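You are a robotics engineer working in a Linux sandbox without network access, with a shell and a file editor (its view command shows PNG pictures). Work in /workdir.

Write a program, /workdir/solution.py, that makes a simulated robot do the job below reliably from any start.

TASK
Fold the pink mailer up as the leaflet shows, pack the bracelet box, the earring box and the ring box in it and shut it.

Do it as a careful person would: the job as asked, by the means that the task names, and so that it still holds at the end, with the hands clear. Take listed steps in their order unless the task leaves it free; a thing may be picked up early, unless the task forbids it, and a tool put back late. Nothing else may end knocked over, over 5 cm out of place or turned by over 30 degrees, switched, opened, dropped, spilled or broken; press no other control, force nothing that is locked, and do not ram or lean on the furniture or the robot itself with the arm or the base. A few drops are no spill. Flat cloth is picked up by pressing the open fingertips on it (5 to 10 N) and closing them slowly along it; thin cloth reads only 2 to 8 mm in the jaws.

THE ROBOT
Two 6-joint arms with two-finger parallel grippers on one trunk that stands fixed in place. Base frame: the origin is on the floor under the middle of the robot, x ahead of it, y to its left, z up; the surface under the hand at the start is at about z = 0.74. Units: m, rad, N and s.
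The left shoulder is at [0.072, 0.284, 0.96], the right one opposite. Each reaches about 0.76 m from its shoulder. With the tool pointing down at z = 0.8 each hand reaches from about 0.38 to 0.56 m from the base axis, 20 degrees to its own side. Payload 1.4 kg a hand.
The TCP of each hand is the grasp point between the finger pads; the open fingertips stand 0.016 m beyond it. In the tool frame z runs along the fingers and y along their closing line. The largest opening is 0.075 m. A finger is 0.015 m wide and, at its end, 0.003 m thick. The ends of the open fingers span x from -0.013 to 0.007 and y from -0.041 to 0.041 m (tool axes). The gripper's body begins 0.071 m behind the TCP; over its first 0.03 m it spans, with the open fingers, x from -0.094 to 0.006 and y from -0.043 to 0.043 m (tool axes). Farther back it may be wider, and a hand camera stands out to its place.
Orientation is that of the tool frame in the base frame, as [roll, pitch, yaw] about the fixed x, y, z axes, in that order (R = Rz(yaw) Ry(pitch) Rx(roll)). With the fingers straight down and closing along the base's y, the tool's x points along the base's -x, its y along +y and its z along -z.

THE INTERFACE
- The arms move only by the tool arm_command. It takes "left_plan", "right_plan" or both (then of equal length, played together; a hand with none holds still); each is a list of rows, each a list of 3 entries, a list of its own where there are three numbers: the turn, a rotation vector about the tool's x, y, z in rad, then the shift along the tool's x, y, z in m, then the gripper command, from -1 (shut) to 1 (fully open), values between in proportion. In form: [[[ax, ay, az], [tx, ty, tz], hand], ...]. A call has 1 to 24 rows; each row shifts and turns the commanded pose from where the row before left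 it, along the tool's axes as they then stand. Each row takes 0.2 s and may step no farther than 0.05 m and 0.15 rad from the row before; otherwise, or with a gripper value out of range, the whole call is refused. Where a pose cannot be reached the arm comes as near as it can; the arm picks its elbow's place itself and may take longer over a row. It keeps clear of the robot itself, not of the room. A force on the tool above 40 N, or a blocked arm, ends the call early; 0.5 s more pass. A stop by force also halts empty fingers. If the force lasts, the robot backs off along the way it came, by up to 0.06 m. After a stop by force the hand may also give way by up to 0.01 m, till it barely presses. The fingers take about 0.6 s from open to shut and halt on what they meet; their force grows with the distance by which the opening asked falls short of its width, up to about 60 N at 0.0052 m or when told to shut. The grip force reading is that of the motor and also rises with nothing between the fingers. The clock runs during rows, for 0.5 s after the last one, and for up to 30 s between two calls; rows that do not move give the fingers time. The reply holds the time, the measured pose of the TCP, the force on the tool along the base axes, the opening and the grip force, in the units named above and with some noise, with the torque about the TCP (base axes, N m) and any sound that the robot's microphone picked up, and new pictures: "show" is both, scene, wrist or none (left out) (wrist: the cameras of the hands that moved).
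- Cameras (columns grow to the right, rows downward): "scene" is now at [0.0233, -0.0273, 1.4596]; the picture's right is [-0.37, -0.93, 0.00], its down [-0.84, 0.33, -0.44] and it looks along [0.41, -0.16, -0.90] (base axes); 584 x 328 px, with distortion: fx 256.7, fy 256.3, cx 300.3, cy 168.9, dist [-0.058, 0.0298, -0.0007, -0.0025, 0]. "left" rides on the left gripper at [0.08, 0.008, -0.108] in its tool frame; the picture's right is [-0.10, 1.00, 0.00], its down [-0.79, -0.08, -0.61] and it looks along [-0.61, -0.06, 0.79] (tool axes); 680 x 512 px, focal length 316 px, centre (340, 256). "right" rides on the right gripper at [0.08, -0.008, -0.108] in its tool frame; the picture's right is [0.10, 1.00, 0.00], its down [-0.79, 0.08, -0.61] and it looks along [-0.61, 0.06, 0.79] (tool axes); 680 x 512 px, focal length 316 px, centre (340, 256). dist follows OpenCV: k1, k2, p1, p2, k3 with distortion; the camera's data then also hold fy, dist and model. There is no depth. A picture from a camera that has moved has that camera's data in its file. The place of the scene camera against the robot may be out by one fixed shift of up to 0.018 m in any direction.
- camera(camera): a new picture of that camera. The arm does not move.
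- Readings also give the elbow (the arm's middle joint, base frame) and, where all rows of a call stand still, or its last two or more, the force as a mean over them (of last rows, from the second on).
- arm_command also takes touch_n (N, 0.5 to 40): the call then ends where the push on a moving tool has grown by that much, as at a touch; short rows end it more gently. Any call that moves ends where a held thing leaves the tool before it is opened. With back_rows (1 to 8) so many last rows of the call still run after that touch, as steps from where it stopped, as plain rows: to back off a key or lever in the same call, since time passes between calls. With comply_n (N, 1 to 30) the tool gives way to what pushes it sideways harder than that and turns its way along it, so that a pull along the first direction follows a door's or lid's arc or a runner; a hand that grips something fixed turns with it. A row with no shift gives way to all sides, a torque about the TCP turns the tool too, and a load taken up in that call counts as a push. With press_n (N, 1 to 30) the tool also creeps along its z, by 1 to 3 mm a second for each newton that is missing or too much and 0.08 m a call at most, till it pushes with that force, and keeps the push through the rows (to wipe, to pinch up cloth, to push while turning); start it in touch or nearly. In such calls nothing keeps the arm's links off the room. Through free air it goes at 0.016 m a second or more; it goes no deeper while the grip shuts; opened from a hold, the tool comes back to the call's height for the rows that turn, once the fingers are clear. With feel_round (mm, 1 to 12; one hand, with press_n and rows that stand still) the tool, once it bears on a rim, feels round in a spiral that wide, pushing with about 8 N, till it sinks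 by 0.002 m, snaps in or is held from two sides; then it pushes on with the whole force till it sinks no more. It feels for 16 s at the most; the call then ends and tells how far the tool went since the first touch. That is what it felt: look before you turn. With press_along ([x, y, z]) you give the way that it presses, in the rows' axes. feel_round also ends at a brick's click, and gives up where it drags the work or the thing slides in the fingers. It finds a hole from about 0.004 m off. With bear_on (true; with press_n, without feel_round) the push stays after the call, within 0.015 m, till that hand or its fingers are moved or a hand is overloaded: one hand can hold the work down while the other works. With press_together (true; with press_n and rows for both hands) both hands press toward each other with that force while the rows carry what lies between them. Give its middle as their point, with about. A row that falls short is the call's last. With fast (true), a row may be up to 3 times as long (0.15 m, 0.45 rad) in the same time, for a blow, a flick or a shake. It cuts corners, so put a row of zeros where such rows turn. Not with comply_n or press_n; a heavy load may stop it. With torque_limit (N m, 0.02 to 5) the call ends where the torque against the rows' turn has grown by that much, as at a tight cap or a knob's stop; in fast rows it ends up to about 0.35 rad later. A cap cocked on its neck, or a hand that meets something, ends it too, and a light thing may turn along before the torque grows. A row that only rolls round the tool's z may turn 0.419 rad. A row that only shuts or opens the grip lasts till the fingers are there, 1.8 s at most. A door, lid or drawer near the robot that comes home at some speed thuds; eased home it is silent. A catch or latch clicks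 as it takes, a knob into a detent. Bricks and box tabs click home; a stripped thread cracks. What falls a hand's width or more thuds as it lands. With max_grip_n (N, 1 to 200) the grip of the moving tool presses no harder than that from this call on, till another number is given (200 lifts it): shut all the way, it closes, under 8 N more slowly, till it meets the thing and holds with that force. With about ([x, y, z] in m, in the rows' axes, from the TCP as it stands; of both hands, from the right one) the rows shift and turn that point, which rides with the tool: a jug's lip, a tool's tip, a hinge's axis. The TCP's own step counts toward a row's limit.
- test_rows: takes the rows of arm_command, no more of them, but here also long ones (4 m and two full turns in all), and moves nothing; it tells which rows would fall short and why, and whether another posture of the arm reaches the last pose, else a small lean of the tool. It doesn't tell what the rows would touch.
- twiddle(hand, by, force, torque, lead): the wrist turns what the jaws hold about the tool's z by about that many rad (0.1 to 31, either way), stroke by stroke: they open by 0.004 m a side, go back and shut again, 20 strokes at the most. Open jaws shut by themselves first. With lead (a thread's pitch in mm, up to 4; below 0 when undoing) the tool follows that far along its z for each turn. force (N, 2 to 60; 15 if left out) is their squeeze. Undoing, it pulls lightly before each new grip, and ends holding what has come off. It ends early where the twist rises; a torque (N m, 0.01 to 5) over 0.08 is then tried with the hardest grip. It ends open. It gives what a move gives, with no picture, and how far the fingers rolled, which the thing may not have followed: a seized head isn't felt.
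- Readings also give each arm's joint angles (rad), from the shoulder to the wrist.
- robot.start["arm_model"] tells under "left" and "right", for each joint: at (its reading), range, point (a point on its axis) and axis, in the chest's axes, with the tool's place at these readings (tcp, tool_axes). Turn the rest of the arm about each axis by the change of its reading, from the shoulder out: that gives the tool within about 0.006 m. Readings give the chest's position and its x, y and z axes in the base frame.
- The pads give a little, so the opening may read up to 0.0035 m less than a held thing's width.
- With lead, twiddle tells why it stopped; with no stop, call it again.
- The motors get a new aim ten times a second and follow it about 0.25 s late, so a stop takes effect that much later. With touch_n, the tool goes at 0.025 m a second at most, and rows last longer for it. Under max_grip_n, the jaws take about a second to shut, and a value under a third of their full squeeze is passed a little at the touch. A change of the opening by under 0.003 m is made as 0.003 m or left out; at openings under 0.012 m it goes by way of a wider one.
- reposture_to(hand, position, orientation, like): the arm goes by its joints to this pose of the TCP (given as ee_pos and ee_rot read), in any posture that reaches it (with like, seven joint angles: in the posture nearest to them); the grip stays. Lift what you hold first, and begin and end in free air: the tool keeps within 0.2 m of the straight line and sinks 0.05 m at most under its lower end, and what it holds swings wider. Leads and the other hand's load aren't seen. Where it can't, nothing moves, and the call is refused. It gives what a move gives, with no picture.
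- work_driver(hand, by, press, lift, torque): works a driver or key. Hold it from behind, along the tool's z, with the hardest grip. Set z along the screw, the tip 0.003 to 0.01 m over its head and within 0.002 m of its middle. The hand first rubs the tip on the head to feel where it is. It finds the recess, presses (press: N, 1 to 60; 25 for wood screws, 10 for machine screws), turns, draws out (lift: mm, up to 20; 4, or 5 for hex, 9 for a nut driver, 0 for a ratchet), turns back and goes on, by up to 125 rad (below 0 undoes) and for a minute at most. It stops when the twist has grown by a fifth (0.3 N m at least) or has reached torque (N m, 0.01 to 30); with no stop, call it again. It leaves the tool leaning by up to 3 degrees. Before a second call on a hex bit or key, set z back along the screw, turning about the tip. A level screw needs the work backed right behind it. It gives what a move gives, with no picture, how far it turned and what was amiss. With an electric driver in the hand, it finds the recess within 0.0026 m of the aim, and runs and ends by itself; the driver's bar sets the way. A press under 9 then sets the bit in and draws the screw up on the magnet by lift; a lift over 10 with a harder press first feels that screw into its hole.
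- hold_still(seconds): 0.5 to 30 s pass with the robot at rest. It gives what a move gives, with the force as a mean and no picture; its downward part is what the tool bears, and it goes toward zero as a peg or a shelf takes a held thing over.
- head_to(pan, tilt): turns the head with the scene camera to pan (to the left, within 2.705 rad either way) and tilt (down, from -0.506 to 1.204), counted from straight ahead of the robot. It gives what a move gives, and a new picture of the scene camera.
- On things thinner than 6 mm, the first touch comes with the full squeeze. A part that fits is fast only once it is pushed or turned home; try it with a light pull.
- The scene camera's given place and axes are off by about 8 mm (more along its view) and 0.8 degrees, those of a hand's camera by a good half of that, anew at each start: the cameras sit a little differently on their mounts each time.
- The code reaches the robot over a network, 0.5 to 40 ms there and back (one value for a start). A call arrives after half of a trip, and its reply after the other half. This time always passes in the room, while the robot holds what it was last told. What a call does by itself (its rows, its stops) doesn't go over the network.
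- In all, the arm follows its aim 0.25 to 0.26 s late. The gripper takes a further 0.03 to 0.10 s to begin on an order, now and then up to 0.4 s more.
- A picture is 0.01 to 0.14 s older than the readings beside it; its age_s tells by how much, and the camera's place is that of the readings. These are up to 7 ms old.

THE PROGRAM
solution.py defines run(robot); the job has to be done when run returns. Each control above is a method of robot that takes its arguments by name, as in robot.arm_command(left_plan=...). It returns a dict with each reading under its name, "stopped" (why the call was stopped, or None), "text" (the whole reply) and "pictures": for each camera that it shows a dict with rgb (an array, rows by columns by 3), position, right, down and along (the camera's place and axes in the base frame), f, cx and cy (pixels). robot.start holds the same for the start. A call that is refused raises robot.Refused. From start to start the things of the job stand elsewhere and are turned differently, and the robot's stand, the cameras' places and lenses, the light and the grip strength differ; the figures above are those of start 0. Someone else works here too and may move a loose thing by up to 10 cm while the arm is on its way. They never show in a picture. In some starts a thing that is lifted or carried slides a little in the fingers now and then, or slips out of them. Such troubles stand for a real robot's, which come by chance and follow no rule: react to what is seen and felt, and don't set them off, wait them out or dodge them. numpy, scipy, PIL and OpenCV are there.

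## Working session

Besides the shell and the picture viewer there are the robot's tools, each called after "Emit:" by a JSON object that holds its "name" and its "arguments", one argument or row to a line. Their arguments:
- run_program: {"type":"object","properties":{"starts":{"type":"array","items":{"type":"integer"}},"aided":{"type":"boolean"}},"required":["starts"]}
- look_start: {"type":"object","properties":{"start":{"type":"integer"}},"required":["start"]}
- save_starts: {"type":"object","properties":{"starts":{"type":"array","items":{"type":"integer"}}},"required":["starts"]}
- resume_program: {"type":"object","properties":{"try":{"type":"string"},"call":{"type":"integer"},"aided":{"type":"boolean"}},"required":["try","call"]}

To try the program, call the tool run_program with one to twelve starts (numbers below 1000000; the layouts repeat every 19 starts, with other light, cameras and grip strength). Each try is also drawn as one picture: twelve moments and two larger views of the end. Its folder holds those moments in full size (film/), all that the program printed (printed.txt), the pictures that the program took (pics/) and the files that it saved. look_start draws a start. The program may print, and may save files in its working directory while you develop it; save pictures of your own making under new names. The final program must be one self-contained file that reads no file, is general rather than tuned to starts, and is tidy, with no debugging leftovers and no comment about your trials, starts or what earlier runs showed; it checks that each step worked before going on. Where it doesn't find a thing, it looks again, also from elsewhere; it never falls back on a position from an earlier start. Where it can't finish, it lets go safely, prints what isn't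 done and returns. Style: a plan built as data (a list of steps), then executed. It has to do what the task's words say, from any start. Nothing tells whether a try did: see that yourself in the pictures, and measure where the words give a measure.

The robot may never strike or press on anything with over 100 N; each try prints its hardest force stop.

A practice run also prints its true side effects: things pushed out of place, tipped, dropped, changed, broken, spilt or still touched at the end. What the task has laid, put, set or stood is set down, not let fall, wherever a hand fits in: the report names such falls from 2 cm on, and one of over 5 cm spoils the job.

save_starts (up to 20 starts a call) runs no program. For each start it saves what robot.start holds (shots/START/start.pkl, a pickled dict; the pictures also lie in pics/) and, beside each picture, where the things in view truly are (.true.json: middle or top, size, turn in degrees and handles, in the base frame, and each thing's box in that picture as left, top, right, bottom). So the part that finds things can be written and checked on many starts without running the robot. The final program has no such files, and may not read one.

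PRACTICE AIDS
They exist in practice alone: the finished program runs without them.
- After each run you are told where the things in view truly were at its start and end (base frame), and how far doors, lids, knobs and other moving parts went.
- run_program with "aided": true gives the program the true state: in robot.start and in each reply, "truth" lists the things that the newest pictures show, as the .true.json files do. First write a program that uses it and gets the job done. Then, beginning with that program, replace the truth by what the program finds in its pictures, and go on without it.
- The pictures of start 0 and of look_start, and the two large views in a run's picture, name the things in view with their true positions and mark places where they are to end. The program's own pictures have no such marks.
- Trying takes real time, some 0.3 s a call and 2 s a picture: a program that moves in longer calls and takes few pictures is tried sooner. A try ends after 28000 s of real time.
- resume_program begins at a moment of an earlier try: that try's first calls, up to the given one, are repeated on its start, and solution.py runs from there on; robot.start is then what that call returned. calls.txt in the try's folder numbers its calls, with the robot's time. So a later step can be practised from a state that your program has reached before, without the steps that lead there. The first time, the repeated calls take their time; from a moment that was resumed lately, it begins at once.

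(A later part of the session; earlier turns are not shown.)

```bash
cd /workdir; cat src/d_folds.py
```

```text
# ---------------------------------------------------------------- touching the card

BLANK = Thing('mailer', mailer_panels(), CARD / 2, CARD)


def panel(name, angles):
    """A panel's pose in the mailer's frame."""
    return BLANK.unfold(angles)[name]


def moment(angle, length, rest=0):
    """What it takes, in N mm, to bend a crease of some length from its rest to an angle."""
    peak = max(angle, rest / 0.58 + 10.5)
    return 0.11 * length * (10.5 + 0.075 * (peak - 10.5)) * np.clip((angle - rest) / (peak - rest), 0, 1)


def against(name, angles, point, rot, force=0.0, opening=0.0, side=0):
    """The shut fingers, or one finger, pushing on the outer face of a panel at a point of the flat blank."""
    frame = panel(name, angles)
    normal = np.abs(rot.T @ frame.rot[:, 2])
    gap = 6 * normal[0] + (1.5 if side else 3) * normal[1]
    return Spot(frame @ (*point, -gap), rot, finger(side, opening + 3), opening, force * frame.rot[:, 2])


def shifted(spot, x=0, y=0, z=0):
    """A spot somewhat away from another, with no push."""
    return spot._replace(at=vec(x, y, z) + spot.at, push=np.zeros(3))


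def overbend(rig, arm, path, first, last, back, by):
    """Card springs back: push a panel well past its place, let the crease set, and ease off."""
    rig.go(arm, *map(path, series(first, last, by)), step=10)
    rig.dwell()
    rig.go(arm, *[shifted(path(angle)) for angle in series(last, back, 15)], step=20)


@contextmanager
def pinned(rig, arm, point, rot, force):
    """Hold the mailer down with the shut fingers while the other hand works."""
    at, back = vec(*point, CARD + 6 * abs(rot[2, 0]) + 3 * abs(rot[2, 1])), -rot[:, 2]
    rig.go(arm, Spot(at + 80 * back, rot), Spot(at + 10 * back + 6 * UP), Spot(at + 4 * UP),
           Spot(at + UP, push=-5 * UP), WAIT)
    rig.bear(arm, force, 9)
    yield
    rig.go(arm, Spot(at + 18 * UP), Spot(at + 15 * UP + 35 * back), Spot(at + 65 * UP + 35 * back))
    rig.resync(arm)


def press(rig, arm, spot, force):
    """Lower a spot till the hand bears on the card with a force; gives the place then aimed at."""
    def load(depth, step):
        rig.go(arm, shifted(spot, z=-depth), WAIT, WAIT, step=step)
        return arm.force[2]

    free, depth = load(-6, 20), force / 3 - 1
    for _ in range(5):
        missing = force + free - load(depth, 4)
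        if -4 < missing < 2.5:
            break
        depth += np.clip(missing / 3, -3, 3)
    return spot.at - depth * UP


def pinch_spot(s, x, y, width, tilt):
    """One open finger just inside a crease on side s, the other just beyond the edge of its flap."""
    return Spot(vec(x, s * (y - 5), CARD + 6 * sin(tilt)), ry(-tilt) @ DOWN, finger(-s, width + 11), width + 11)


def pinch_up(rig, arm, flap, x, y, width, tilt):
    """Tip a flat flap up by its edge, far enough for a finger to get under it."""
    s, spot = arm.sign, pinch_spot(arm.sign, x, y, width, tilt)
    back, tip, roll = -spot.rot[:, 2], spot.tip, 0
    top = next((top for top in range(min(44, max(24, 50 - int(rig.mailer.angles[flap]))), 17, -3)
                if arm.comfort(spot._replace(rot=rx(s * top) @ spot.rot), rig.mailer.pose) > 11), 17)
    tilted = spot._replace(rot=rx(-s * (1.2, 2.2, 0.7, 3)[rig.attempt]) @ spot.rot)
    rig.approach(arm, shifted(tilted, *40 * back))
    at = press(rig, arm, tilted, 18)
    rig.go(arm, Spot(at, tip=tip), max_grip_n=8)
    rig.go(arm, WAIT, WAIT, WAIT)
    if arm.width > width - 1:
        at, tip = at + (0, 3 * s, 0), finger(-s, width + 5)
        for roll, sink, twist, grip in ((4, 0, 0.45, 8), (14, 0.7, 4, 8), (top, top / 20, 4, 14)):
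            rig.go(arm, Spot(at - sink * UP, rx(s * roll) @ spot.rot, tip), twist=twist, max_grip_n=grip)
            if arm.width < width - 6:
                break
    rig.go(arm, Spot(at, None, tip, WIDE), WAIT, WAIT, Spot(at + 12 * UP, None, tip, WIDE),
           Spot(at + 35 * back, rx(s * roll / 3) @ spot.rot, tip, WIDE), Spot(at + 60 * back, spot.rot, tip, WIDE),
           max_grip_n=200)


INNER_WALL = 0, 161, 57.8, 0
LID_WING = 183, 81.7, 51.6, 26


def lift_inner_wall(rig, side):
    pinch_up(rig, rig.arm(side), f'{side} inner wall', *INNER_WALL)


def lift_wing(rig):
    pinch_up(rig, rig.right, 'right lid wing', *LID_WING)


# ---------------------------------------------------------------- sliding the mailer

def glide(start, goal):
    """The poses on the way from one place on the table to another."""
    change = start.change_to(goal)
    count = int(np.linalg.norm(change[:3]) / 15 + abs(change[5]) / 4) + 1
    return [start.nudged(change * (index + 1) / count) for index in range(count)]


def tow(rig, arm, grip, goal):
    start = rig.mailer.pose
    rig.go(arm, *[Spot(pose @ grip.at, pose.rot @ grip.rot) for pose in glide(start, goal)], frame=Pose())
    rig.mailer.pose = goal


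def flap_grip(rig, arm, goal):
    """How much at ease an arm is at best in towing the mailer by its lifted inner wall, and that grip."""
    side, grips = arm.side, []
    angles = {f'{side} outer wall': 2, f'{side} wall top': 6, f'{side} inner wall': 32}
    for x, swing in product((0, 38), (0, -15, 10, 20, 30)):
        grip = Spot(panel(f'{side} inner wall', angles) @ (x, arm.sign * 200, CARD / 2),
                    arm.hand(180, 90, 50) @ ry(-swing))
        ease = min(arm.comfort(spot, pose) for spot in (grip, shifted(grip, 0, arm.sign * 25, -10))
                   for pose in (rig.mailer.pose, goal))
        grips.append((min(ease, 12) - abs(swing) / 10 - x / 20, grip))
    return max(grips, key=lambda grip: grip[0])


def slide_by_flap(rig, arm, goal):
    """Take the lifted inner wall between the fingers and draw the mailer along."""
    s, holder, (_, grip) = arm.sign, rig.other(arm), flap_grip(rig, arm, goal)
    edge = 161 + 57.8 * cos(rig.mailer.angles[f'{arm.side} inner wall'])

    def scoop(out, up=0):
        return Spot((grip.at[0], s * (edge + out), 6 + up), grip.rot, finger(s, 30), 30)

    with pinned(rig, holder, (0, -s * 45), holder.hand(90, 95, 27), 8):
        rig.go(arm, scoop(12, 50), scoop(12))
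        rig.go(arm, scoop(-7), grip._replace(opening=30), step=8)
        rig.go(arm, grip, WAIT, max_grip_n=40)
    rig.stand_by(holder)
    tow(rig, arm, grip, goal)
    rig.go(arm, grip._replace(opening=30), scoop(-5), scoop(14), scoop(14, 60), step=12, max_grip_n=200)


def slide_by_wall(rig, arm, goal):
    """Take a finished side wall between the fingers and draw the mailer along."""
    grip = Spot(vec(-12, arm.sign * 90, 38), arm.hand(180, 180, 28))
    astride = grip._replace(opening=40)
    above = shifted(astride, *-70 * grip.rot[:, 2])
    rig.go(arm, above, astride, grip, WAIT, max_grip_n=25)
    tow(rig, arm, grip, goal)
    rig.go(arm, astride, above, max_grip_n=200)


# ---------------------------------------------------------------- the front and back walls

def lift_by_wing(rig, crease, held, top, rest):
    """Take the lid by its lifted wing and bend a crease to an angle, while the panel beyond it is held down."""
    arm, wing = rig.right, 'right lid wing'

    def grip(angle, opening=0):
        angles = {'back wall': angle / 8, 'lid': angle / 30, crease: angle, wing: 36}
        frame = panel(held, angles).inverse() @ panel(wing, angles)
        return Spot(frame @ (184, -113, CARD / 2), frame.rot @ arm.hand(180, 90, 90), opening=opening)

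    first = max(0, rig.mailer.angles[crease] - 8)
    rig.go(arm, shifted(grip(first, 35), 0, -40, 60), shifted(grip(first, 35), 0, -30))
    rig.go(arm, grip(first, 35), WAIT, step=8)
    rig.go(arm, grip(first), WAIT, WAIT, max_grip_n=40)
    rig.go(arm, *map(grip, series(first, top, 5)), WAIT, *map(grip, series(top, rest, 6)), step=20)
    rig.go(arm, grip(rest, 30), WAIT, shifted(grip(rest, 30), 0, -45, 15), max_grip_n=200)


def crease_front_wall(rig):
    """With the front wall held flat, lift the rest of the blank: afterwards the wall stands up a little."""
    with pinned(rig, rig.left, (-76, 40), rig.left.hand(90, 90, 35), 13):
        lift_by_wing(rig, 'front wall', 'front wall', 56 + 4 * rig.attempt, 10)


def base_held(rig):
    return pinned(rig, rig.left, (-12, 15), rig.left.hand(90, 132, 34), 13)


def crease_back_wall(rig):
    with base_held(rig):
        lift_by_wing(rig, 'back wall', 'base', 66 + 3 * rig.attempt, 26)


def raise_back_wall(rig):
    arm, first = rig.right, max(17, rig.mailer.angles['back wall'] - 12)

    def path(angle):
        lever = ramp(angle, {20: 125, 60: 75, 130: 64})
        rot = arm.hand(180, ramp(angle, {30: 90, 90: 85, 130: 90}), ramp(angle, {30: 80, 60: 72}))
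        return against('back wall', {'back wall': angle}, (56.6 + lever, -66), rot, 0.6 + moment(angle, 180) / lever)

    with base_held(rig):
        rig.go(arm, shifted(path(first), y=-100), shifted(path(first)))
        overbend(rig, arm, path, first, 132, 70, 7)
        rig.go(arm, shifted(path(70), 10, -100))


def raise_front_wall(rig):
    arm, holder, rest = rig.right, rig.left, rig.mailer.angles['front wall']

    def path(angle):
        rot = arm.hand(90, ramp(angle, {20: 160, 90: 135}), ramp(angle, {20: 22, 90: 40}))
        force = moment(angle, 180, rest) / ramp(angle, {60: 60, 85: 48})
        face = against('front wall', {'front wall': angle}, (-104.6, -32), rot, force)
        edge = vec(-56.6 - 60 * cos(angle), -32, max(6.5, 60 * sin(angle) - 13.5))
        return Spot(face.at + ramp(angle, {20: 1, 80: 0}) * (edge - face.at), rot,
                    push=face.push + (ramp(angle, {20: 1, 40: 2.5, 100: 1.5}), 0, 0))

    with pinned(rig, holder, (12, 22), holder.hand(120, 100, 32), 16):
        rig.go(arm, shifted(path(rest), -12, z=90), shifted(path(rest), -12))
        overbend(rig, arm, path, rest - 8, 148, 68, 8)
        rig.go(arm, shifted(path(68), -15, -30, 60))


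# ---------------------------------------------------------------- the ears

def fold_back_ear(rig, side):
    arm, ear = rig.arm(side), f'{side} back ear'
    s, holder, wall, rest = arm.sign, rig.other(arm), rig.mailer.angles['back wall'], rig.mailer.angles[ear]

    def path(angle):
        angles = {'back wall': wall + ramp(angle, {0: 3, 40: 14, 90: 8}) * (90 - wall) / 22, ear: angle}
        rot = arm.hand(ramp(angle, {0: 255, 60: 240}), ramp(angle, {0: 105, 100: 120, 160: 130}), 40)
        point = 56.6 + ramp(angle, {0: 24, 60: 18, 160: 12}), s * 131
        return against(ear, angles, point, rot, moment(angle, 55, rest) / 41)

    with pinned(rig, holder, (0, -s * 45), holder.hand(100, 95, 27), 12):
        start = path(rest - 25)
        rig.go(arm, shifted(start, 0, s * 50, 50), shifted(start, 0, s * 25, 2), shifted(start, z=2))
        overbend(rig, arm, path, rest - 25, 142 + 5 * rig.attempt, 75, 12)
        rig.go(arm, shifted(path(75), 0, s * 50, 70))
        rig.stand_by(arm)


def fold_front_ear(rig, side):
    """Grip the ear from above and turn it with the wrist."""
    arm, ear = rig.arm(side), f'{side} front ear'
    s, holder = arm.sign, rig.other(arm)
    rot = np.c_[(0, -s, 0), (0, 0, -s), (1, 0, 0)]
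    wall, first = rig.mailer.angles['front wall'] + 1, max(18, rig.mailer.angles[ear])

    def grip(angle, wall, opening=0, lift=0):
        frame = panel(ear, {'front wall': wall, ear: angle})
        return Spot(frame @ (-86.6 - lift, s * 115.8, CARD / 2), frame.rot @ rot, opening=opening)

    with pinned(rig, holder, (0, -s * 132), holder.hand(100, 95, 20), 10):
        rig.go(arm, grip(first, wall, 44, 70), grip(first, wall, 44))
        rig.go(arm, grip(first, wall), WAIT, WAIT, max_grip_n=30)
        rig.go(arm, grip(max(60, first), 85), grip(100, 85), grip(145 + 5 * rig.attempt, 85), step=10)
        rig.dwell()
        rig.go(arm, grip(110, 86), grip(88, 86), step=10)
        rig.go(arm, grip(88, 86, 24), WAIT, WAIT, grip(88, 86, 24, 60), max_grip_n=200)


# ---------------------------------------------------------------- the side walls

def rolling_path(rig, arm):
    """One finger on the inner wall as its direction goes round; the other comes to back the outer wall."""
    s, names = arm.sign, [f'{arm.side} {name}' for name in ('outer wall', 'wall top', 'inner wall')]
    first = sum(rig.mailer.angles[name] for name in names)

    def from_rest(name, table):
        rest = rig.mailer.angles[name]
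        return {first: rest, **{x: max(value, rest) for x, value in table.items() if x > first + 15}}

    outer = from_rest(names[0], {60: 30, 105: 60, 150: 88, 170: 90, 236: 90})
    top = from_rest(names[1], {60: 7, 105: 12, 150: 20, 170: 24, 236: 24})

    def path(angle):
        angles = ramp(angle, outer), ramp(angle, top)
        lean = ramp(angle, {30: 54, 100: 45, 150: 25, 200: 18, 240: 3})
        spot = partial(against, names[2], dict(zip(names, (*angles, angle - sum(angles)))),
                       (ramp(angle, {100: -6, 200: 20}), s * 205),
                       rx(-s * lean) @ ry(-ramp(angle, {30: 0, 150: 25, 215: 48})) @ DOWN,
                       ramp(angle, {15: 0, 60: 1.5, 170: 2}), side=-s)
        span = (ramp(angle, {170: 112.3, 200: 99.3}) - abs(spot().at[1])) / cos(lean) - 3
        return spot(opening=min(ramp(angle, {70: 0, 140: WIDE}), max(0, span) if angle > 150 else WIDE))

    return path, first


@contextmanager
def back_wall_upright(rig, arm):
    """Press on a back ear, which both holds the mailer and pulls the back wall up square."""
    ear, rest = f'{arm.side} back ear', rig.mailer.angles['back wall']

    def on_ear(wall, lift=0, force=0, pull=0):
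        x, _, z = panel(ear, {'back wall': wall, ear: 86}) @ (112, arm.sign * 114.8, CARD / 2)
        return Spot((x, arm.sign * (74 - 0.4 * force), z + 4 + lift), arm.hand(264, 90, 40), push=(-pull, 0, -force))

    rig.go(arm, on_ear(rest, 70), on_ear(rest, 8))
    rig.go(arm, on_ear(rest), on_ear(rest, 0, 10), on_ear(max(80, rest), 0, 10, 1), on_ear(88, 0, 10, 1), WAIT, step=4)
    rig.bear(arm, 10, 3)
    yield
    rig.go(arm, on_ear(86, 0, 2), on_ear(82, 5), on_ear(82, 20), on_ear(82, 80))
    rig.resync(arm)


def astride_wall(arm, height, opening=0, force=0):
    """The fingers on both faces of a side wall and the palm over its top."""
    return Spot((-38, arm.sign * 89.5, height), ry(-48) @ DOWN, PALM, opening, -force * UP)


def roll_over(rig, arm, path):
    rig.go(arm, *map(path, series(174, 236, 6)), step=5)
    rig.go(arm, astride_wall(arm, 71, None), astride_wall(arm, 71), WAIT, WAIT, WAIT, max_grip_n=55)
    if arm.width < 6.5:
        raise Trouble(f'the {arm.side} wall is not between the fingers')


def latch(rig, arm):
    """Bear on the doubled wall with the palm: squeezing brings the tabs to their slots, easing lets them click in."""
    astride, force = partial(astride_wall, arm), 18
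    rig.go(arm, astride(71, 13), WAIT, astride(66, 13), WAIT)
    for squeeze, opening in [(30, 13), *product((30, 55, 40, 55, 30), (9, 0, 13, 13))]:
        rig.go(arm, astride(64, opening, force), WAIT, WAIT, max_grip_n=squeeze)
        if rig.clicked:
            break
        force += np.clip(29 - arm.force[2], -5, 5)
    rig.go(arm, astride(69, None))
    rig.go(arm, astride(69, WIDE), WAIT, WAIT, shifted(astride(170, WIDE), y=14 * arm.sign), max_grip_n=200)


def roll_side(rig, side):
    """Raise a side's outer wall, roll the inner wall over the ears and latch it."""
    arm = rig.arm(side)
    s, holder, (path, first) = arm.sign, rig.other(arm), rolling_path(rig, arm)
    if rig.upright(side):
        rig.go(arm, astride_wall(arm, 170, 40), astride_wall(arm, 71, 40))
        return latch(rig, arm)
    back_is_square = holder.side in rig.latched
    with pinned(rig, holder, (-5, -s * 35), holder.hand(100, 95, 27), 10):
        if first < 45:
            rig.go(arm, Spot((-6, s * 234, 65), path(first).rot), Spot((-6, s * 224, 5)),
                   Spot((-6, s * (161 + 45 * cos(first)), 5), push=(0, -s, 0)), step=15)
        else:
            rig.go(arm, shifted(path(first), 0, s * 40, 50), shifted(path(first), 0, s * 15, 5), step=15)
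        rig.go(arm, *map(path, series(first + 5, 170, 8)), step=10)
        if back_is_square:
            roll_over(rig, arm, path)
            latch(rig, arm)
    if not back_is_square:
        with back_wall_upright(rig, holder):
            roll_over(rig, arm, path)
        latch(rig, arm)


# ---------------------------------------------------------------- the lid

UPRIGHT = -6.0  # the lid's angle while its flaps are worked on


def lid_panel(lid, name='lid', angle=0.0):
    return panel(name, {name: angle, 'back wall': 90, 'lid': lid})


def in_plane(arm, slant, camera=1):
    """Tool axes in a flat panel's plane, slanting from the lid's length to the arm's side; camera 1 is outward."""
    z, x = -vec(cos(slant), arm.sign * sin(slant), 0), camera * vec(-sin(slant), arm.sign * cos(slant), 0)
    return np.c_[x, np.cross(z, x), z]


def inner_finger(rot):
    """The finger on the inner side of a panel in whose plane the hand lies."""
    return int(np.sign(rot[2, 1]))


def wing_grip(arm, point, lid, angle, opening=0, out=0):
    frame, rot = lid_panel(lid, f'{arm.side} lid wing', angle), in_plane(arm, 72)
    return Spot(frame @ (vec(point[0], arm.sign * point[1], CARD / 2) - out * rot[:, 2]), frame.rot @ rot, TIP, opening)


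def flap_push(name, point, lid, angle, rot, opening, side, force):
    """A fingertip pushing on the outer face of a flap of the lid."""
    frame = lid_panel(lid, name, angle)
    gap = 1 + 3 * sin(max(0, angle)) + 3.5 * (angle < 30)
    return Spot(frame @ (*point, -gap), rot, finger(side, opening), opening, force * frame.rot[:, 2])


def wing_push(arm, rot, rest, angle, opening=0, share=0.5, lid=UPRIGHT):
    lever = ramp(angle, {0: 37, 120: 34})
    return flap_push(f'{arm.side} lid wing', (185.5, arm.sign * (81.7 + lever)), lid, angle,
                     lid_panel(UPRIGHT).rot @ rot, opening, inner_finger(rot), share * moment(angle, 100, rest) / lever)


def tuck_push(arm, rest, angle, opening=0, share=0.5):
    lever, rot = ramp(angle, {0: 41, 120: 38}), in_plane(arm, ramp(angle, {0: 45, 100: 32}))
    return flap_push('tuck flap', (227.4 + lever, arm.sign * ramp(angle, {0: 5, 100: -2})), UPRIGHT, angle,
                     ry(-ramp(angle, {0: 12, 100: 0})) @ lid_panel(UPRIGHT).rot @ rot, opening, inner_finger(rot),
                     share * moment(angle, 154, rest) / lever)


def tuck_pinch(arm, lid, pitch, depth):
    """One fingertip on the lid and one on the folded tuck flap, the hand pitched like a lid at some angle."""
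    outer, inner = depth * tan(lid - pitch) + 1.7, depth * tan(pitch + 64 - lid) + 1.7
    rot, crease = lid_panel(pitch).rot, lid_panel(lid) @ (227.4, -2 * arm.sign, CARD / 2)
    return Spot(crease + rot @ (3.2 - depth, 0, (inner - outer) / 2), rot @ in_plane(arm, 32), TIP, outer + inner,
                rot @ (-2, 0, 0))


@contextmanager
def lid_held(rig, arm):
    """Hold the lid upright by its side, across the flat wing."""
    lid, wing = rig.mailer.angles['lid'], rig.mailer.angles[f'{arm.side} lid wing']
    grip = partial(wing_grip, arm, (155.5, 63.7))
    rig.go(arm, grip(lid, wing, 50, 110), grip(lid, 0, 50), grip(lid, 0), WAIT, grip(UPRIGHT, 0), max_grip_n=200)
    yield grip(UPRIGHT, 0)
    rig.go(arm, grip(UPRIGHT, 0, 40), WAIT, grip(UPRIGHT - 4, 0, 40, 110))


@contextmanager
def backstop(rig, arm):
    """Keep the mailer from sliding or tipping backward, with the shut fingers behind its back wall."""
    s = arm.sign
    rig.go(arm, Spot((40, s * 170, 90), arm.hand(180, 90, 60)), Spot((85, s * 130, 35)), Spot((80, s * 55, 35)),
           Spot((66.5, s * 55, 35)), step=20)
    yield
    rig.go(arm, Spot((80, s * 55, 35)), Spot((85, s * 150, 60)))


def crease_right_wing(rig):
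    """Fold the wing back onto the lid with one finger, and squeeze the two so that it stays near square."""
    arm, holder, rest = rig.right, rig.left, rig.mailer.angles['right lid wing']
    lid, rot = lid_panel(UPRIGHT), in_plane(arm, 62, -1)
    push, first = partial(wing_push, arm, rot, rest), rest - 14 if rest > 30 else 0

    def clamp(opening, out=0, force=0):
        return Spot(lid @ (185.5, -51.7 - out, -max(0, opening - 16) / 3), lid.rot @ rot,
                    finger(-inner_finger(rot), opening), opening, (0, force, 0))

    with lid_held(rig, holder) as grip:
        start = push(first, ramp(first, {20: 0, 80: 56}))
        rig.go(arm, shifted(start, 32 * cos(first), -90, 20), shifted(start, 32 * cos(first), -5))
        rig.go(arm, *[push(angle, ramp(angle, {20: 0, 80: 56}), 0.8) for angle in series(first - 22, 125, 12)], step=10)
        rig.go(arm, clamp(38, 3, 4), clamp(26, 0, 4), WAIT, step=4, max_grip_n=200)
        reached = Pose(grip.at - grip.rot @ TIP, grip.rot) @ holder.pose.inverse() @ (arm.pose @ clamp(26).tip)
        depth = 81.7 + reached[1]
        rig.go(arm, clamp(3.4 + depth * tan(25 - 6 * rig.attempt), 0, 3), WAIT)
        rig.dwell()
        rig.go(arm, clamp(34, 0, 2), clamp(44, 30), clamp(44, 85))


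def crease_tuck_flap(rig):
    arm, rest = rig.right, max(0, rig.mailer.angles['tuck flap'])
    push = partial(tuck_push, arm, rest)
    with lid_held(rig, rig.left):
        rig.go(arm, Spot((40, -190, 190), arm.hand(180, 90, 40)), shifted(push(rest), 35, -130, 30),
               shifted(push(rest), 35, -20))
        rig.go(arm, *[push(angle, ramp(angle, {20: 0, 80: 58}), 0.9) for angle in series(rest - 24, 108, 12)], WAIT,
               step=10)
        rig.go(arm, shifted(push(80, 58)), shifted(push(50, 58)), shifted(push(50, 58), 0, -20, 35),
               shifted(push(50, 58), 0, -150, 35))


def shut_lid(rig):
    """Crease the left wing; then lower the lid by its tuck flap, guiding wing and flap inside the walls."""
    left, right, angles = rig.left, rig.right, rig.mailer.angles
    grip, lid, rest = partial(wing_grip, left, (162.5, 105.7)), angles['lid'], angles['left lid wing']
    with backstop(rig, right):
        rig.go(left, grip(lid, rest, 50, 80), grip(lid, rest, 50), grip(lid, rest), WAIT, grip(UPRIGHT, rest),
               max_grip_n=40)
        if rest < 50:
            rig.go(left, *[grip(UPRIGHT, angle) for angle in series(rest, 110, 12)])
            rig.dwell()
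        rig.go(left, grip(UPRIGHT, 90), grip(UPRIGHT, 63))

    rest = angles['tuck flap']
    push = partial(tuck_push, right, rest, opening=62)
    rig.go(right, Spot((60, -190, 170), right.hand(180, 90, 40)), shifted(push(rest - 10), 0, -140, 35),
           shifted(push(rest - 10), 0, -10, 25), push(rest - 10))
    rig.go(right, *map(push, series(rest - 10, 105, 11)), tuck_pinch(right, UPRIGHT, UPRIGHT, 17), step=8)
    rig.go(left, grip(UPRIGHT, 63, 24), grip(UPRIGHT, 63, 24, 60), max_grip_n=200)

    def lower(lid):
        return tuck_pinch(right, lid, ramp(lid, {12: UPRIGHT, 36: 8, 72: 40}), ramp(lid, {UPRIGHT: 17, 36: 22}))

    def close(lid, pitch, force):
        rot = in_plane(right, 32)
        return Spot(lid_panel(lid) @ (203.4, 2, -3), lid_panel(pitch).rot @ rot, finger(-inner_finger(rot), 46), 46,
                    -force * UP)

    guide, lids = partial(wing_push, left, in_plane(left, 60), 62), series(UPRIGHT, 36, 6)
    rig.go(left, Spot((-10, 175, 140), left.hand(180, 120, 65)), shifted(guide(62), 5, 50), shifted(guide(62), 5, 15))
    rig.go(left, *map(guide, series(53, 98, 9)), step=10)
    rig.move({left: [guide(98, lid=lid) for lid in lids], right: [lower(lid) for lid in lids]}, step=10)
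    rig.go(left, shifted(guide(98, lid=36), 0, 20), shifted(guide(98, lid=36), 0, 50, 20))
    with backstop(rig, left):
        rig.go(right, *map(lower, (45, 55, 63, 72)), step=6)
        rig.go(right, close(72, 20, 3), close(80, 10, 3), close(86, 6, 3), close(91, 6, 5), WAIT, step=6)
        rig.go(right, close(92, 6, 12), WAIT, step=6)
        rig.dwell()
    rig.go(right, shifted(close(90, 6, 0), z=5), shifted(close(90, 6, 0), z=70), step=15)
```

```bash
cd /workdir; cat src/c_rig.py
```

```text
# ---------------------------------------------------------------- the arms

TIP = vec(0, 0, 16)
PALM = vec(6, 0, -62)
WIDE = 75.0
WAIT = None
BASE = on_table(0, 0, 0)

# A point of the tool (tip) is to be at a place, with these tool axes, this opening and this push.
# None for the place, the axes or the opening keeps what is.
Spot = namedtuple('Spot', 'at rot tip opening push', defaults=(None, None, TIP, 0.0, (0, 0, 0)))
Sight = namedtuple('Sight', 'view read joints width covariance tips')


def finger(side, opening):
    """The end of one finger in the tool frame."""
    return vec(0, side * opening / 2, 16)


def fingertips(width):
    """The corners of the two fingertips that the hand's camera sees, in the tool frame."""
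    return np.array([(6.1, side * (width / 2 + 1.65), 15.5) for side in (1, -1)])


def attitude(rot):
    """Tool axes as a lean (about x and y) from pointing down, and a heading."""
    axis = np.cross(-UP, rot[:, 2])
    lean = unit(axis) * np.degrees(np.arctan2(np.linalg.norm(axis), -rot[2, 2]))
    x, y, _ = exp_rot(-lean) @ rot[:, 0]
    return vec(*lean[:2], np.degrees(np.arctan2(-y, -x)))


def from_attitude(values):
    return exp_rot(vec(*values[:2], 0)) @ rz(values[2]) @ DOWN


class Arm:
    """One arm: its kinematics, the errors of its readings, and what it was last told."""

    JOINTS = [0, 1, 3, 4, 5, 6]
    MASSES = vec(0, 1.2, 1.0, 0.45, 0.4, 0.7)
    SAG = vec(0, 0.04, 0.11, 0.53, 0.25, -0.6)
    STIFFNESS = vec(100, 250, 100, 20, 17, 10)
    BULK = [(88, 0, -118), *product((6, -94), (47, -47), [-62])]  # the camera and the corners of the gripper's body
    SPREAD = vec(0.8, 0.7, 0.4, 4, 4, 4, 25, 25, 10, 4, 4, 5, 0.4, 0.4, 0.3)

    def __init__(self, side, start):
        model = start['arm_model'][side]
        chest = Pose(1000 * np.array(start['chest position']), np.array(start['chest axes'], float).T)
        self.side, self.sign = side, SIDES[side]
        self.zero = np.degrees(model['at'])[self.JOINTS]
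        self.limits = np.degrees(model['range'])[self.JOINTS]
        self.points = chest @ (1000 * np.array(model['point'])[self.JOINTS])
        self.axes = unit(np.array(model['axis'])[self.JOINTS] @ chest.rot.T)
        tool_axes = Rotation.from_matrix(np.array(model['tool_axes']).T).as_matrix()
        self.tool = chest @ Pose(1000 * np.array(model['tcp']), tool_axes)
        self.errors = np.zeros(15)  # of six joints, the base's place, and the camera's mount
        self.take(start)
        self.told, self.opening, self.aim, self.adrift, self.shortfalls = self.read, WIDE, None, False, 0
        self.mount = self.read.inverse() @ given_pose(start['pictures'][side])

    def take(self, reply):
        rot = Rotation.from_euler('xyz', reply[self.side + '_ee_rot']).as_matrix()
        self.read = Pose(1000 * np.array(reply[self.side + '_ee_pos']), rot)
        self.joints = np.degrees(reply[self.side + '_joint angles'])[self.JOINTS]
        self.width = 1000 * reply[self.side + '_width']
        self.force = np.array(reply[self.side + '_wrist_force'])

    def hand(self, camera, toward, tilt):
        """Tool axes with the camera to one quarter, leaning toward another (90: outward, 180: to the robot)."""
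        return turn(rz(self.sign * toward)[:, 1], tilt) @ rz(self.sign * camera - 180) @ DOWN

    def chain(self, joints):
        """The tool's pose by the book, with each joint's point and axis."""
        frame, points, axes = Pose(), [], []
        for point, axis, angle in zip(self.points, self.axes, joints - self.zero):
            points.append(frame @ point)
            axes.append(frame.rot @ axis)
            rot = turn(axis, angle)
            frame = frame @ Pose(point - rot @ point, rot)
        return frame @ self.tool, np.array(points), np.array(axes)

    def corrected(self, read, joints, errors=None):
        """Where the tool truly is when it reads so."""
        errors = self.errors if errors is None else errors
        book, points, axes = self.chain(joints)
        centres = np.r_[(points[:4] + points[1:5]) / 2, [points[5], book @ (-40, 0, -100)]]
        weights = np.cumsum(self.MASSES[::-1])[::-1]
        moments = np.cumsum((self.MASSES[:, None] * centres)[::-1], 0)[::-1] - weights[:, None] * points
        torques = -9.81e-3 * (moments[:, 1] * axes[:, 0] - moments[:, 0] * axes[:, 1])
        bent = self.chain(joints + errors[:6] + self.SAG * torques)[0]
        return Pose(read.at + bent.at - book.at + errors[6:9], bent.rot @ book.rot.T @ read.rot)

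    @property
    def pose(self):
        return self.corrected(self.read, self.joints)

    @property
    def camera(self):
        return self.pose @ self.mount.nudged(self.errors[9:])

    def solve(self, goal, joints):
        """Joint readings that truly put the tool at goal, and the distance left."""
        joints = np.clip(joints, *(self.limits + (10, -10)).T)
        for _ in range(40):
            book, points, axes = self.chain(joints)
            gap = self.corrected(book, joints).change_to(goal) * (1, 1, 1, 3, 3, 3)
            size = np.linalg.norm(gap)
            if size < 0.05:
                break
            slope = np.r_[np.radians(np.cross(axes, book.at - points)).T, 3 * axes.T]
            for _ in range(2):
                step = slope.T @ np.linalg.solve(slope @ slope.T + (0.01 + size / 200) * np.eye(6), gap)
                slope = slope * (np.clip(joints + step / 1e3, *self.limits.T) != joints)
            joints = np.clip(joints + step * 20 / max(20, *np.abs(step)), *self.limits.T)
        return joints, size

    def comfort(self, spot, frame):
        """How far the joints stay from their ends and the hand from the robot's body at a spot."""
        rot = frame.rot @ spot.rot
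        goal = Pose(frame @ spot.at - rot @ spot.tip, rot)
        joints, gap = self.solve(goal, self.joints)
        x, _, z = (self.chain(joints)[0] @ self.BULK).T
        room = np.maximum(x - 185, z - (877, 890, 890, 890, 890))
        return min(*(joints - self.limits[:, 0]), *(self.limits[:, 1] - joints), *room) - gap

    def levers(self, joints, point):
        """How a point on the tool moves with each joint, in m per rad."""
        _, points, axes = self.chain(joints)
        return np.cross(axes, (point - points) / 1000)

    def calibrate(self, sights):
        """Fit the errors of the readings to where the camera was seen to be, and where it saw the fingertips."""
        def misfit(errors):
            gaps, mount = [errors / self.SPREAD], self.mount.nudged(errors[9:])
            for sight in sights:
                gap = sight.view.pose.change_to(self.corrected(sight.read, sight.joints, errors) @ mount)
                noise = np.linalg.cholesky(sight.covariance + np.diag(np.repeat((0.8, 0.03), 3)))
                gaps.append(np.linalg.solve(noise, gap))
                gaps.append(1.5 * (sight.view.project(fingertips(sight.width), mount) - sight.tips).ravel())
            return np.concatenate(gaps)

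        self.errors = least_squares(misfit, self.errors, loss='soft_l1', f_scale=2.0, x_scale=self.SPREAD,
                                    max_nfev=20).x
        self.aim = None


# ---------------------------------------------------------------- the robot and what it knows

BOXES = {'bracelet box': (90, 45, 18), 'earring box': (55, 40, 18), 'ring box': (40, 40, 20)}
VANTAGES = ((250, 380, 220), (300, 130, 210), (360, 300, 200))
SURELY_THERE = {'mailer': 0.45, 'bracelet box': 0.25, 'earring box': 0.2, 'ring box': 0.2}


def finished_side(side):
    return {f'{side} {name}': angle for name, angle in
            {'front ear': 90, 'back ear': 90, 'outer wall': 89.5, 'wall top': 80, 'inner wall': 99.5}.items()}


def sprung_side(side):
    return {f'{side} outer wall': 52, f'{side} wall top': 37, f'{side} inner wall': 70}


class Rig:
    """Moves the hands, takes pictures, and keeps track of the mailer and the boxes."""

    def __init__(self, robot):
        self.robot = robot
        self.left, self.right = self.arms = [Arm(side, robot.start) for side in SIDES]
        self.mailer = Thing('mailer', mailer_panels(), CARD / 2, CARD)
        self.boxes = {name: Thing(name, box_panels(*size), size[2], 0, -90.0) for name, size in BOXES.items()}
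        self.scene_mount = Pose()
        self.bare_table = None
        self.table_front = None
        self.loose = set()  # the creases that may have changed
        self.latched = set()
        self.packed = set()
        self.attempt = 0
        self.clicked = False

    def arm(self, side):
        return self.left if side == 'left' else self.right

    def other(self, arm):
        return self.right if arm is self.left else self.left

    def upright(self, side):
        return self.mailer.angles[f'{side} outer wall'] > 80

    def loose_boxes(self):
        return [box for name, box in self.boxes.items() if name not in self.packed]

    def call(self, name, **arguments):
        try:
            reply = getattr(self.robot, name)(**arguments)
        except self.robot.Refused as reason:
            raise Trouble(f'a move was refused: {reason}')
        for arm in self.arms:
            arm.take(reply)
        self.clicked |= 'click' in reply['text']
        return reply

    # ------------------------------------------------------------ moving

    def interpolate(self, ways, frame, step, twist):
        """Rows of (pose to command, opening) for each arm's way of spots, and where each arm then aims."""
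        rows = {arm: [(arm.told, arm.opening)] for arm in ways}
        aims = {arm: arm.aim or (arm.corrected(arm.told, arm.joints), np.zeros(3)) for arm in ways}
        joints = {arm: arm.joints for arm in ways}
        for spots in zip_longest(*ways.values()):
            legs, count = {}, 1
            for arm, spot in zip(ways, spots):
                if spot is not WAIT:
                    pose, push = aims[arm]
                    first = np.r_[pose @ spot.tip, attitude(pose.rot), push]
                    last = np.r_[first[:3] if spot.at is None else frame @ spot.at,
                                 first[3:6] if spot.rot is None else attitude(frame.rot @ spot.rot),
                                 frame.rot @ spot.push]
                    far, angle, force = np.linalg.norm((last - first).reshape(3, 3), axis=1)
                    far += np.radians(angle) * np.linalg.norm(spot.tip)
                    count = max(count, int(np.ceil(max(far / step, angle / twist, force / 6) - 1e-3)))
                    legs[arm] = spot, np.linspace(first, last, 2)
            for arm in ways:
                if arm not in legs:
                    rows[arm] += rows[arm][-1:] * count
                    continue
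                spot, ends = legs[arm]
                opening = rows[arm][-1][1] if spot.opening is None else spot.opening
                for point, lean, push in np.linspace(*ends, count + 1)[1:].reshape(-1, 3, 3):
                    rot = from_attitude(lean)
                    aims[arm] = Pose(point - rot @ spot.tip, rot), push
                    joints[arm], gap = arm.solve(aims[arm][0], joints[arm])
                    if gap > 25:
                        arm.shortfalls += 1
                        raise Trouble(f'the {arm.side} hand cannot reach')
                    give = np.degrees(arm.levers(joints[arm], point) @ push / arm.STIFFNESS)
                    rows[arm].append((arm.chain(joints[arm] + give)[0], opening))
        return within_limits(rows), aims

    def move(self, ways, frame=None, step=30, twist=7, show=None, carrying=False, **options):
        """Take the hands along their ways, which are given in the mailer's frame unless another is named."""
        rows, aims = self.interpolate(ways, frame or self.mailer.pose, step, twist)
        done, count = 0, len(rows[next(iter(ways))])
        for _ in range(50):
            arguments = dict(options, show=show) if show and done + 24 >= count else dict(options)
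            for arm in ways:
                arguments[arm.side + '_plan'] = plan = []
                poses = [(arm.told, None)] + rows[arm][done:done + 24]
                for (before, _), (pose, opening) in zip(poses, poses[1:]):
                    change = before.inverse() @ pose
                    plan.append([np.radians(log_rot(change.rot)).tolist(), (change.at / 1000).tolist(),
                                 float(np.clip(2 * opening / WIDE - 1, -1, 1))])
            reply = self.call('arm_command', **arguments)
            for arm in ways:
                arm.told, arm.opening = rows[arm][min(done + 24, count) - 1]
            stop = reply['stopped'] or ('out of reach' in reply['text'] and 'a hand fell short of its way')
            if stop:
                for arm in self.arms if reply['stopped'] else ways:
                    arm.told, arm.aim, arm.adrift = arm.read, None, True
                    arm.shortfalls += not reply['stopped']
                flap_left = re.search(r'in row (\d+).*held thing left', stop)
                if carrying or not flap_left:
                    raise Trouble(stop)
                done = min(count - 1, done + int(flap_left.group(1)) - 1)
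                rows = {arm: rows[arm][done:] for arm in ways}
                rows = within_limits({arm: [(arm.told, arm.opening)] + rows[arm] for arm in ways})
                done, count = 0, len(rows[next(iter(ways))])
            elif done + 24 < count:
                done += 24
            else:
                for arm in ways:
                    arm.aim = aims[arm]
                return reply
        raise Trouble('a move kept stopping')

    def go(self, arm, *way, **options):
        return self.move({arm: way}, **options)

    def dwell(self):
        """Give a crease time to set."""
        self.call('hold_still', seconds=9)

    def resync(self, arm):
        """After a stop or a press the commanded pose isn't known exactly: set it anew."""
        arm.told, arm.aim, arm.adrift = arm.read, None, False
        self.call('reposture_to', hand=arm.side, position=(arm.told.at / 1000).tolist(),
                  orientation=Rotation.from_matrix(arm.told.rot).as_euler('xyz').tolist(),
                  like=np.insert(np.radians(arm.joints), 2, 0).tolist())

    def bear(self, arm, force, rows):
        """Press down from touch, and keep pressing while the other hand works."""
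        levers = arm.levers(arm.joints, arm.pose @ TIP)
        way = unit(unit(levers.T @ (levers @ -UP / arm.STIFFNESS)) - UP)
        arm.adrift = True
        self.go(arm, *[WAIT] * rows, press_n=float(-force * way[2]), press_along=(arm.told.rot.T @ way).tolist(),
                bear_on=True)

    def let_go(self):
        """Release whatever the hands hold and draw them back."""
        for arm in self.arms * 2:
            tip, back = arm.pose @ TIP, -arm.pose.rot[:, 2]
            opening = min(WIDE, arm.width + 14) if arm.width > 1.5 else 0
            try:
                if arm.adrift or tip[2] < TABLE + 110 or abs(back[2]) < 0.5:
                    self.go(arm, Spot(opening=opening), WAIT, Spot(tip + 70 * back + 8 * UP, opening=opening),
                            frame=Pose(), step=15, max_grip_n=200)
                    self.resync(arm)
            except Trouble as trouble:
                print(f'While letting go: {trouble}')

    def stand_by(self, *arms, show=None):
        """Bring hands to their places beside the mailer, from where their cameras see it."""
        x, y, _ = self.mailer.pose.at
        frame = on_table(np.clip(x, 320, 420), np.clip(y, -60, 60), np.clip(self.mailer.pose.yaw, -12, 12))
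        reply = self.move({arm: [Spot((-10, arm.sign * 200, 130), opening=None),
                                 Spot((-10, arm.sign * 215, 150), arm.hand(180, 90, 25)), WAIT] for arm in arms},
                          frame, step=40, show=show)
        for arm in arms:
            if arm.adrift:
                self.resync(arm)
        return reply

    # ------------------------------------------------------------ looking

    def views(self, reply):
        """The reply's pictures as views, the scene camera's first."""
        pictures, views = reply['pictures'], []
        if 'scene' in pictures:
            views.append(View(pictures['scene'], given_pose(pictures['scene']) @ self.scene_mount, (1.0, 0.1)))
        for arm in self.arms:
            if arm.side in pictures:
                pose = arm.camera @ (arm.read @ arm.mount).inverse() @ given_pose(pictures[arm.side])
                views.append(View(pictures[arm.side], pose, (1.5, 0.3)))
        return views

    def look_from(self, x, y, z):
        ways = {arm: [Spot((x, arm.sign * y, z), DOWN, opening=WIDE), WAIT] for arm in self.arms}
        return self.views(self.move(ways, BASE, step=40, show='both'))

    def find(self, thing):
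        """Search the whole table for a thing, from one place after another."""
        for vantage in VANTAGES * 2:
            for view in self.look_from(*vantage):
                if thing.search(view, SURELY_THERE[thing.name]):
                    return view
        raise Trouble(f'the {thing.name} is not to be seen')

    def approach(self, arm, spot):
        """Go to a spot over the mailer and look again from there: it may have been moved meanwhile."""
        views = self.views(self.go(arm, spot, WAIT, show='wrist'))
        shown, missing = self.mailer.agreement(views, slack=6)
        if missing > shown:
            raise Trouble('the mailer is not where it was')
        self.mailer.refine(views, (5, 3, 2), place_doubt=(2, 2, 0.5))

    def survey(self, outcomes=()):
        """See where the mailer and the boxes are and how the creases stand, given some likely outcomes of a step."""
        self.loose.update(*outcomes)
        for again in (False, True, True):
            if again:
                self.find(self.mailer)
            views = self.views(self.stand_by(*self.arms, show='both'))
            if self.track(views, outcomes):
                for side in SIDES:
                    if self.clicked and self.upright(side) and side not in self.latched:
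                        self.latched.add(side)
                        self.mailer.angles.update(finished_side(side))
                        self.loose -= set(finished_side(side))
                        self.clicked = False
                for box in self.loose_boxes():
                    if box.pose and box.search(views[0], SURELY_THERE[box.name], 130):
                        box.refine(views[:1], (8, 4, 3))
                return views
        raise Trouble('the mailer cannot be made out')

    def track(self, views, outcomes):
        """Fit the mailer to the views, taking it to be folded as in one of the outcomes, as before, or anyhow."""
        mailer, fits = self.mailer, []
        start, before, cameras = mailer.pose, mailer.angles, [view.pose for view in views]
        worked, guesses = [name for name in before if any(name in outcome for outcome in outcomes)], [*outcomes, {}]
        doubts = {name: 8 if name in worked else 3 for name in before if name in self.loose}
        for guess, unsure in (*product(guesses, [worked]), (guesses[0], doubts)):
            mailer.pose, mailer.angles = start, {**before, **guess}
            for view, pose in zip(views, cameras):
                view.pose = pose
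            mailer.search(views[0], 0, 160, np.arange(-30, 31, 5))
            mailer.refine(views, (14, 10, 7), doubts)
            for name in unsure:
                if 'wall top' not in name:
                    mailer.scan(views, name)
            mailer.refine(views, (7, 5, 3, 2), doubts)
            shown, missing = mailer.agreement(views)
            fits.append((shown - missing, shown / (shown + missing + 20), mailer.pose, mailer.angles))
            _, share, pose, angles = max(fits, key=lambda fit: fit[0])
            if share > 0.75 and len(fits) >= len(guesses):
                break
        mailer.pose, mailer.angles = pose, angles
        return share > 0.6


def within_limits(rows):
    """Each arm's rows after its first, with more put in wherever one would step too far."""
    result = {arm: [] for arm in rows}
    for index in range(1, len(next(iter(rows.values())))):
        changes = {arm: way[index - 1][0].change_to(way[index][0]) for arm, way in rows.items()}
        sizes = np.linalg.norm(np.reshape(list(changes.values()), (-1, 2, 3)), axis=2)
        parts = max(1, int(np.ceil((sizes / (49, 8.5)).max())))
        for arm, way in rows.items():
            result[arm] += [(way[index - 1][0].nudged(changes[arm] * part / parts), way[index][1])
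                            for part in range(1, parts + 1)]
    return result
```

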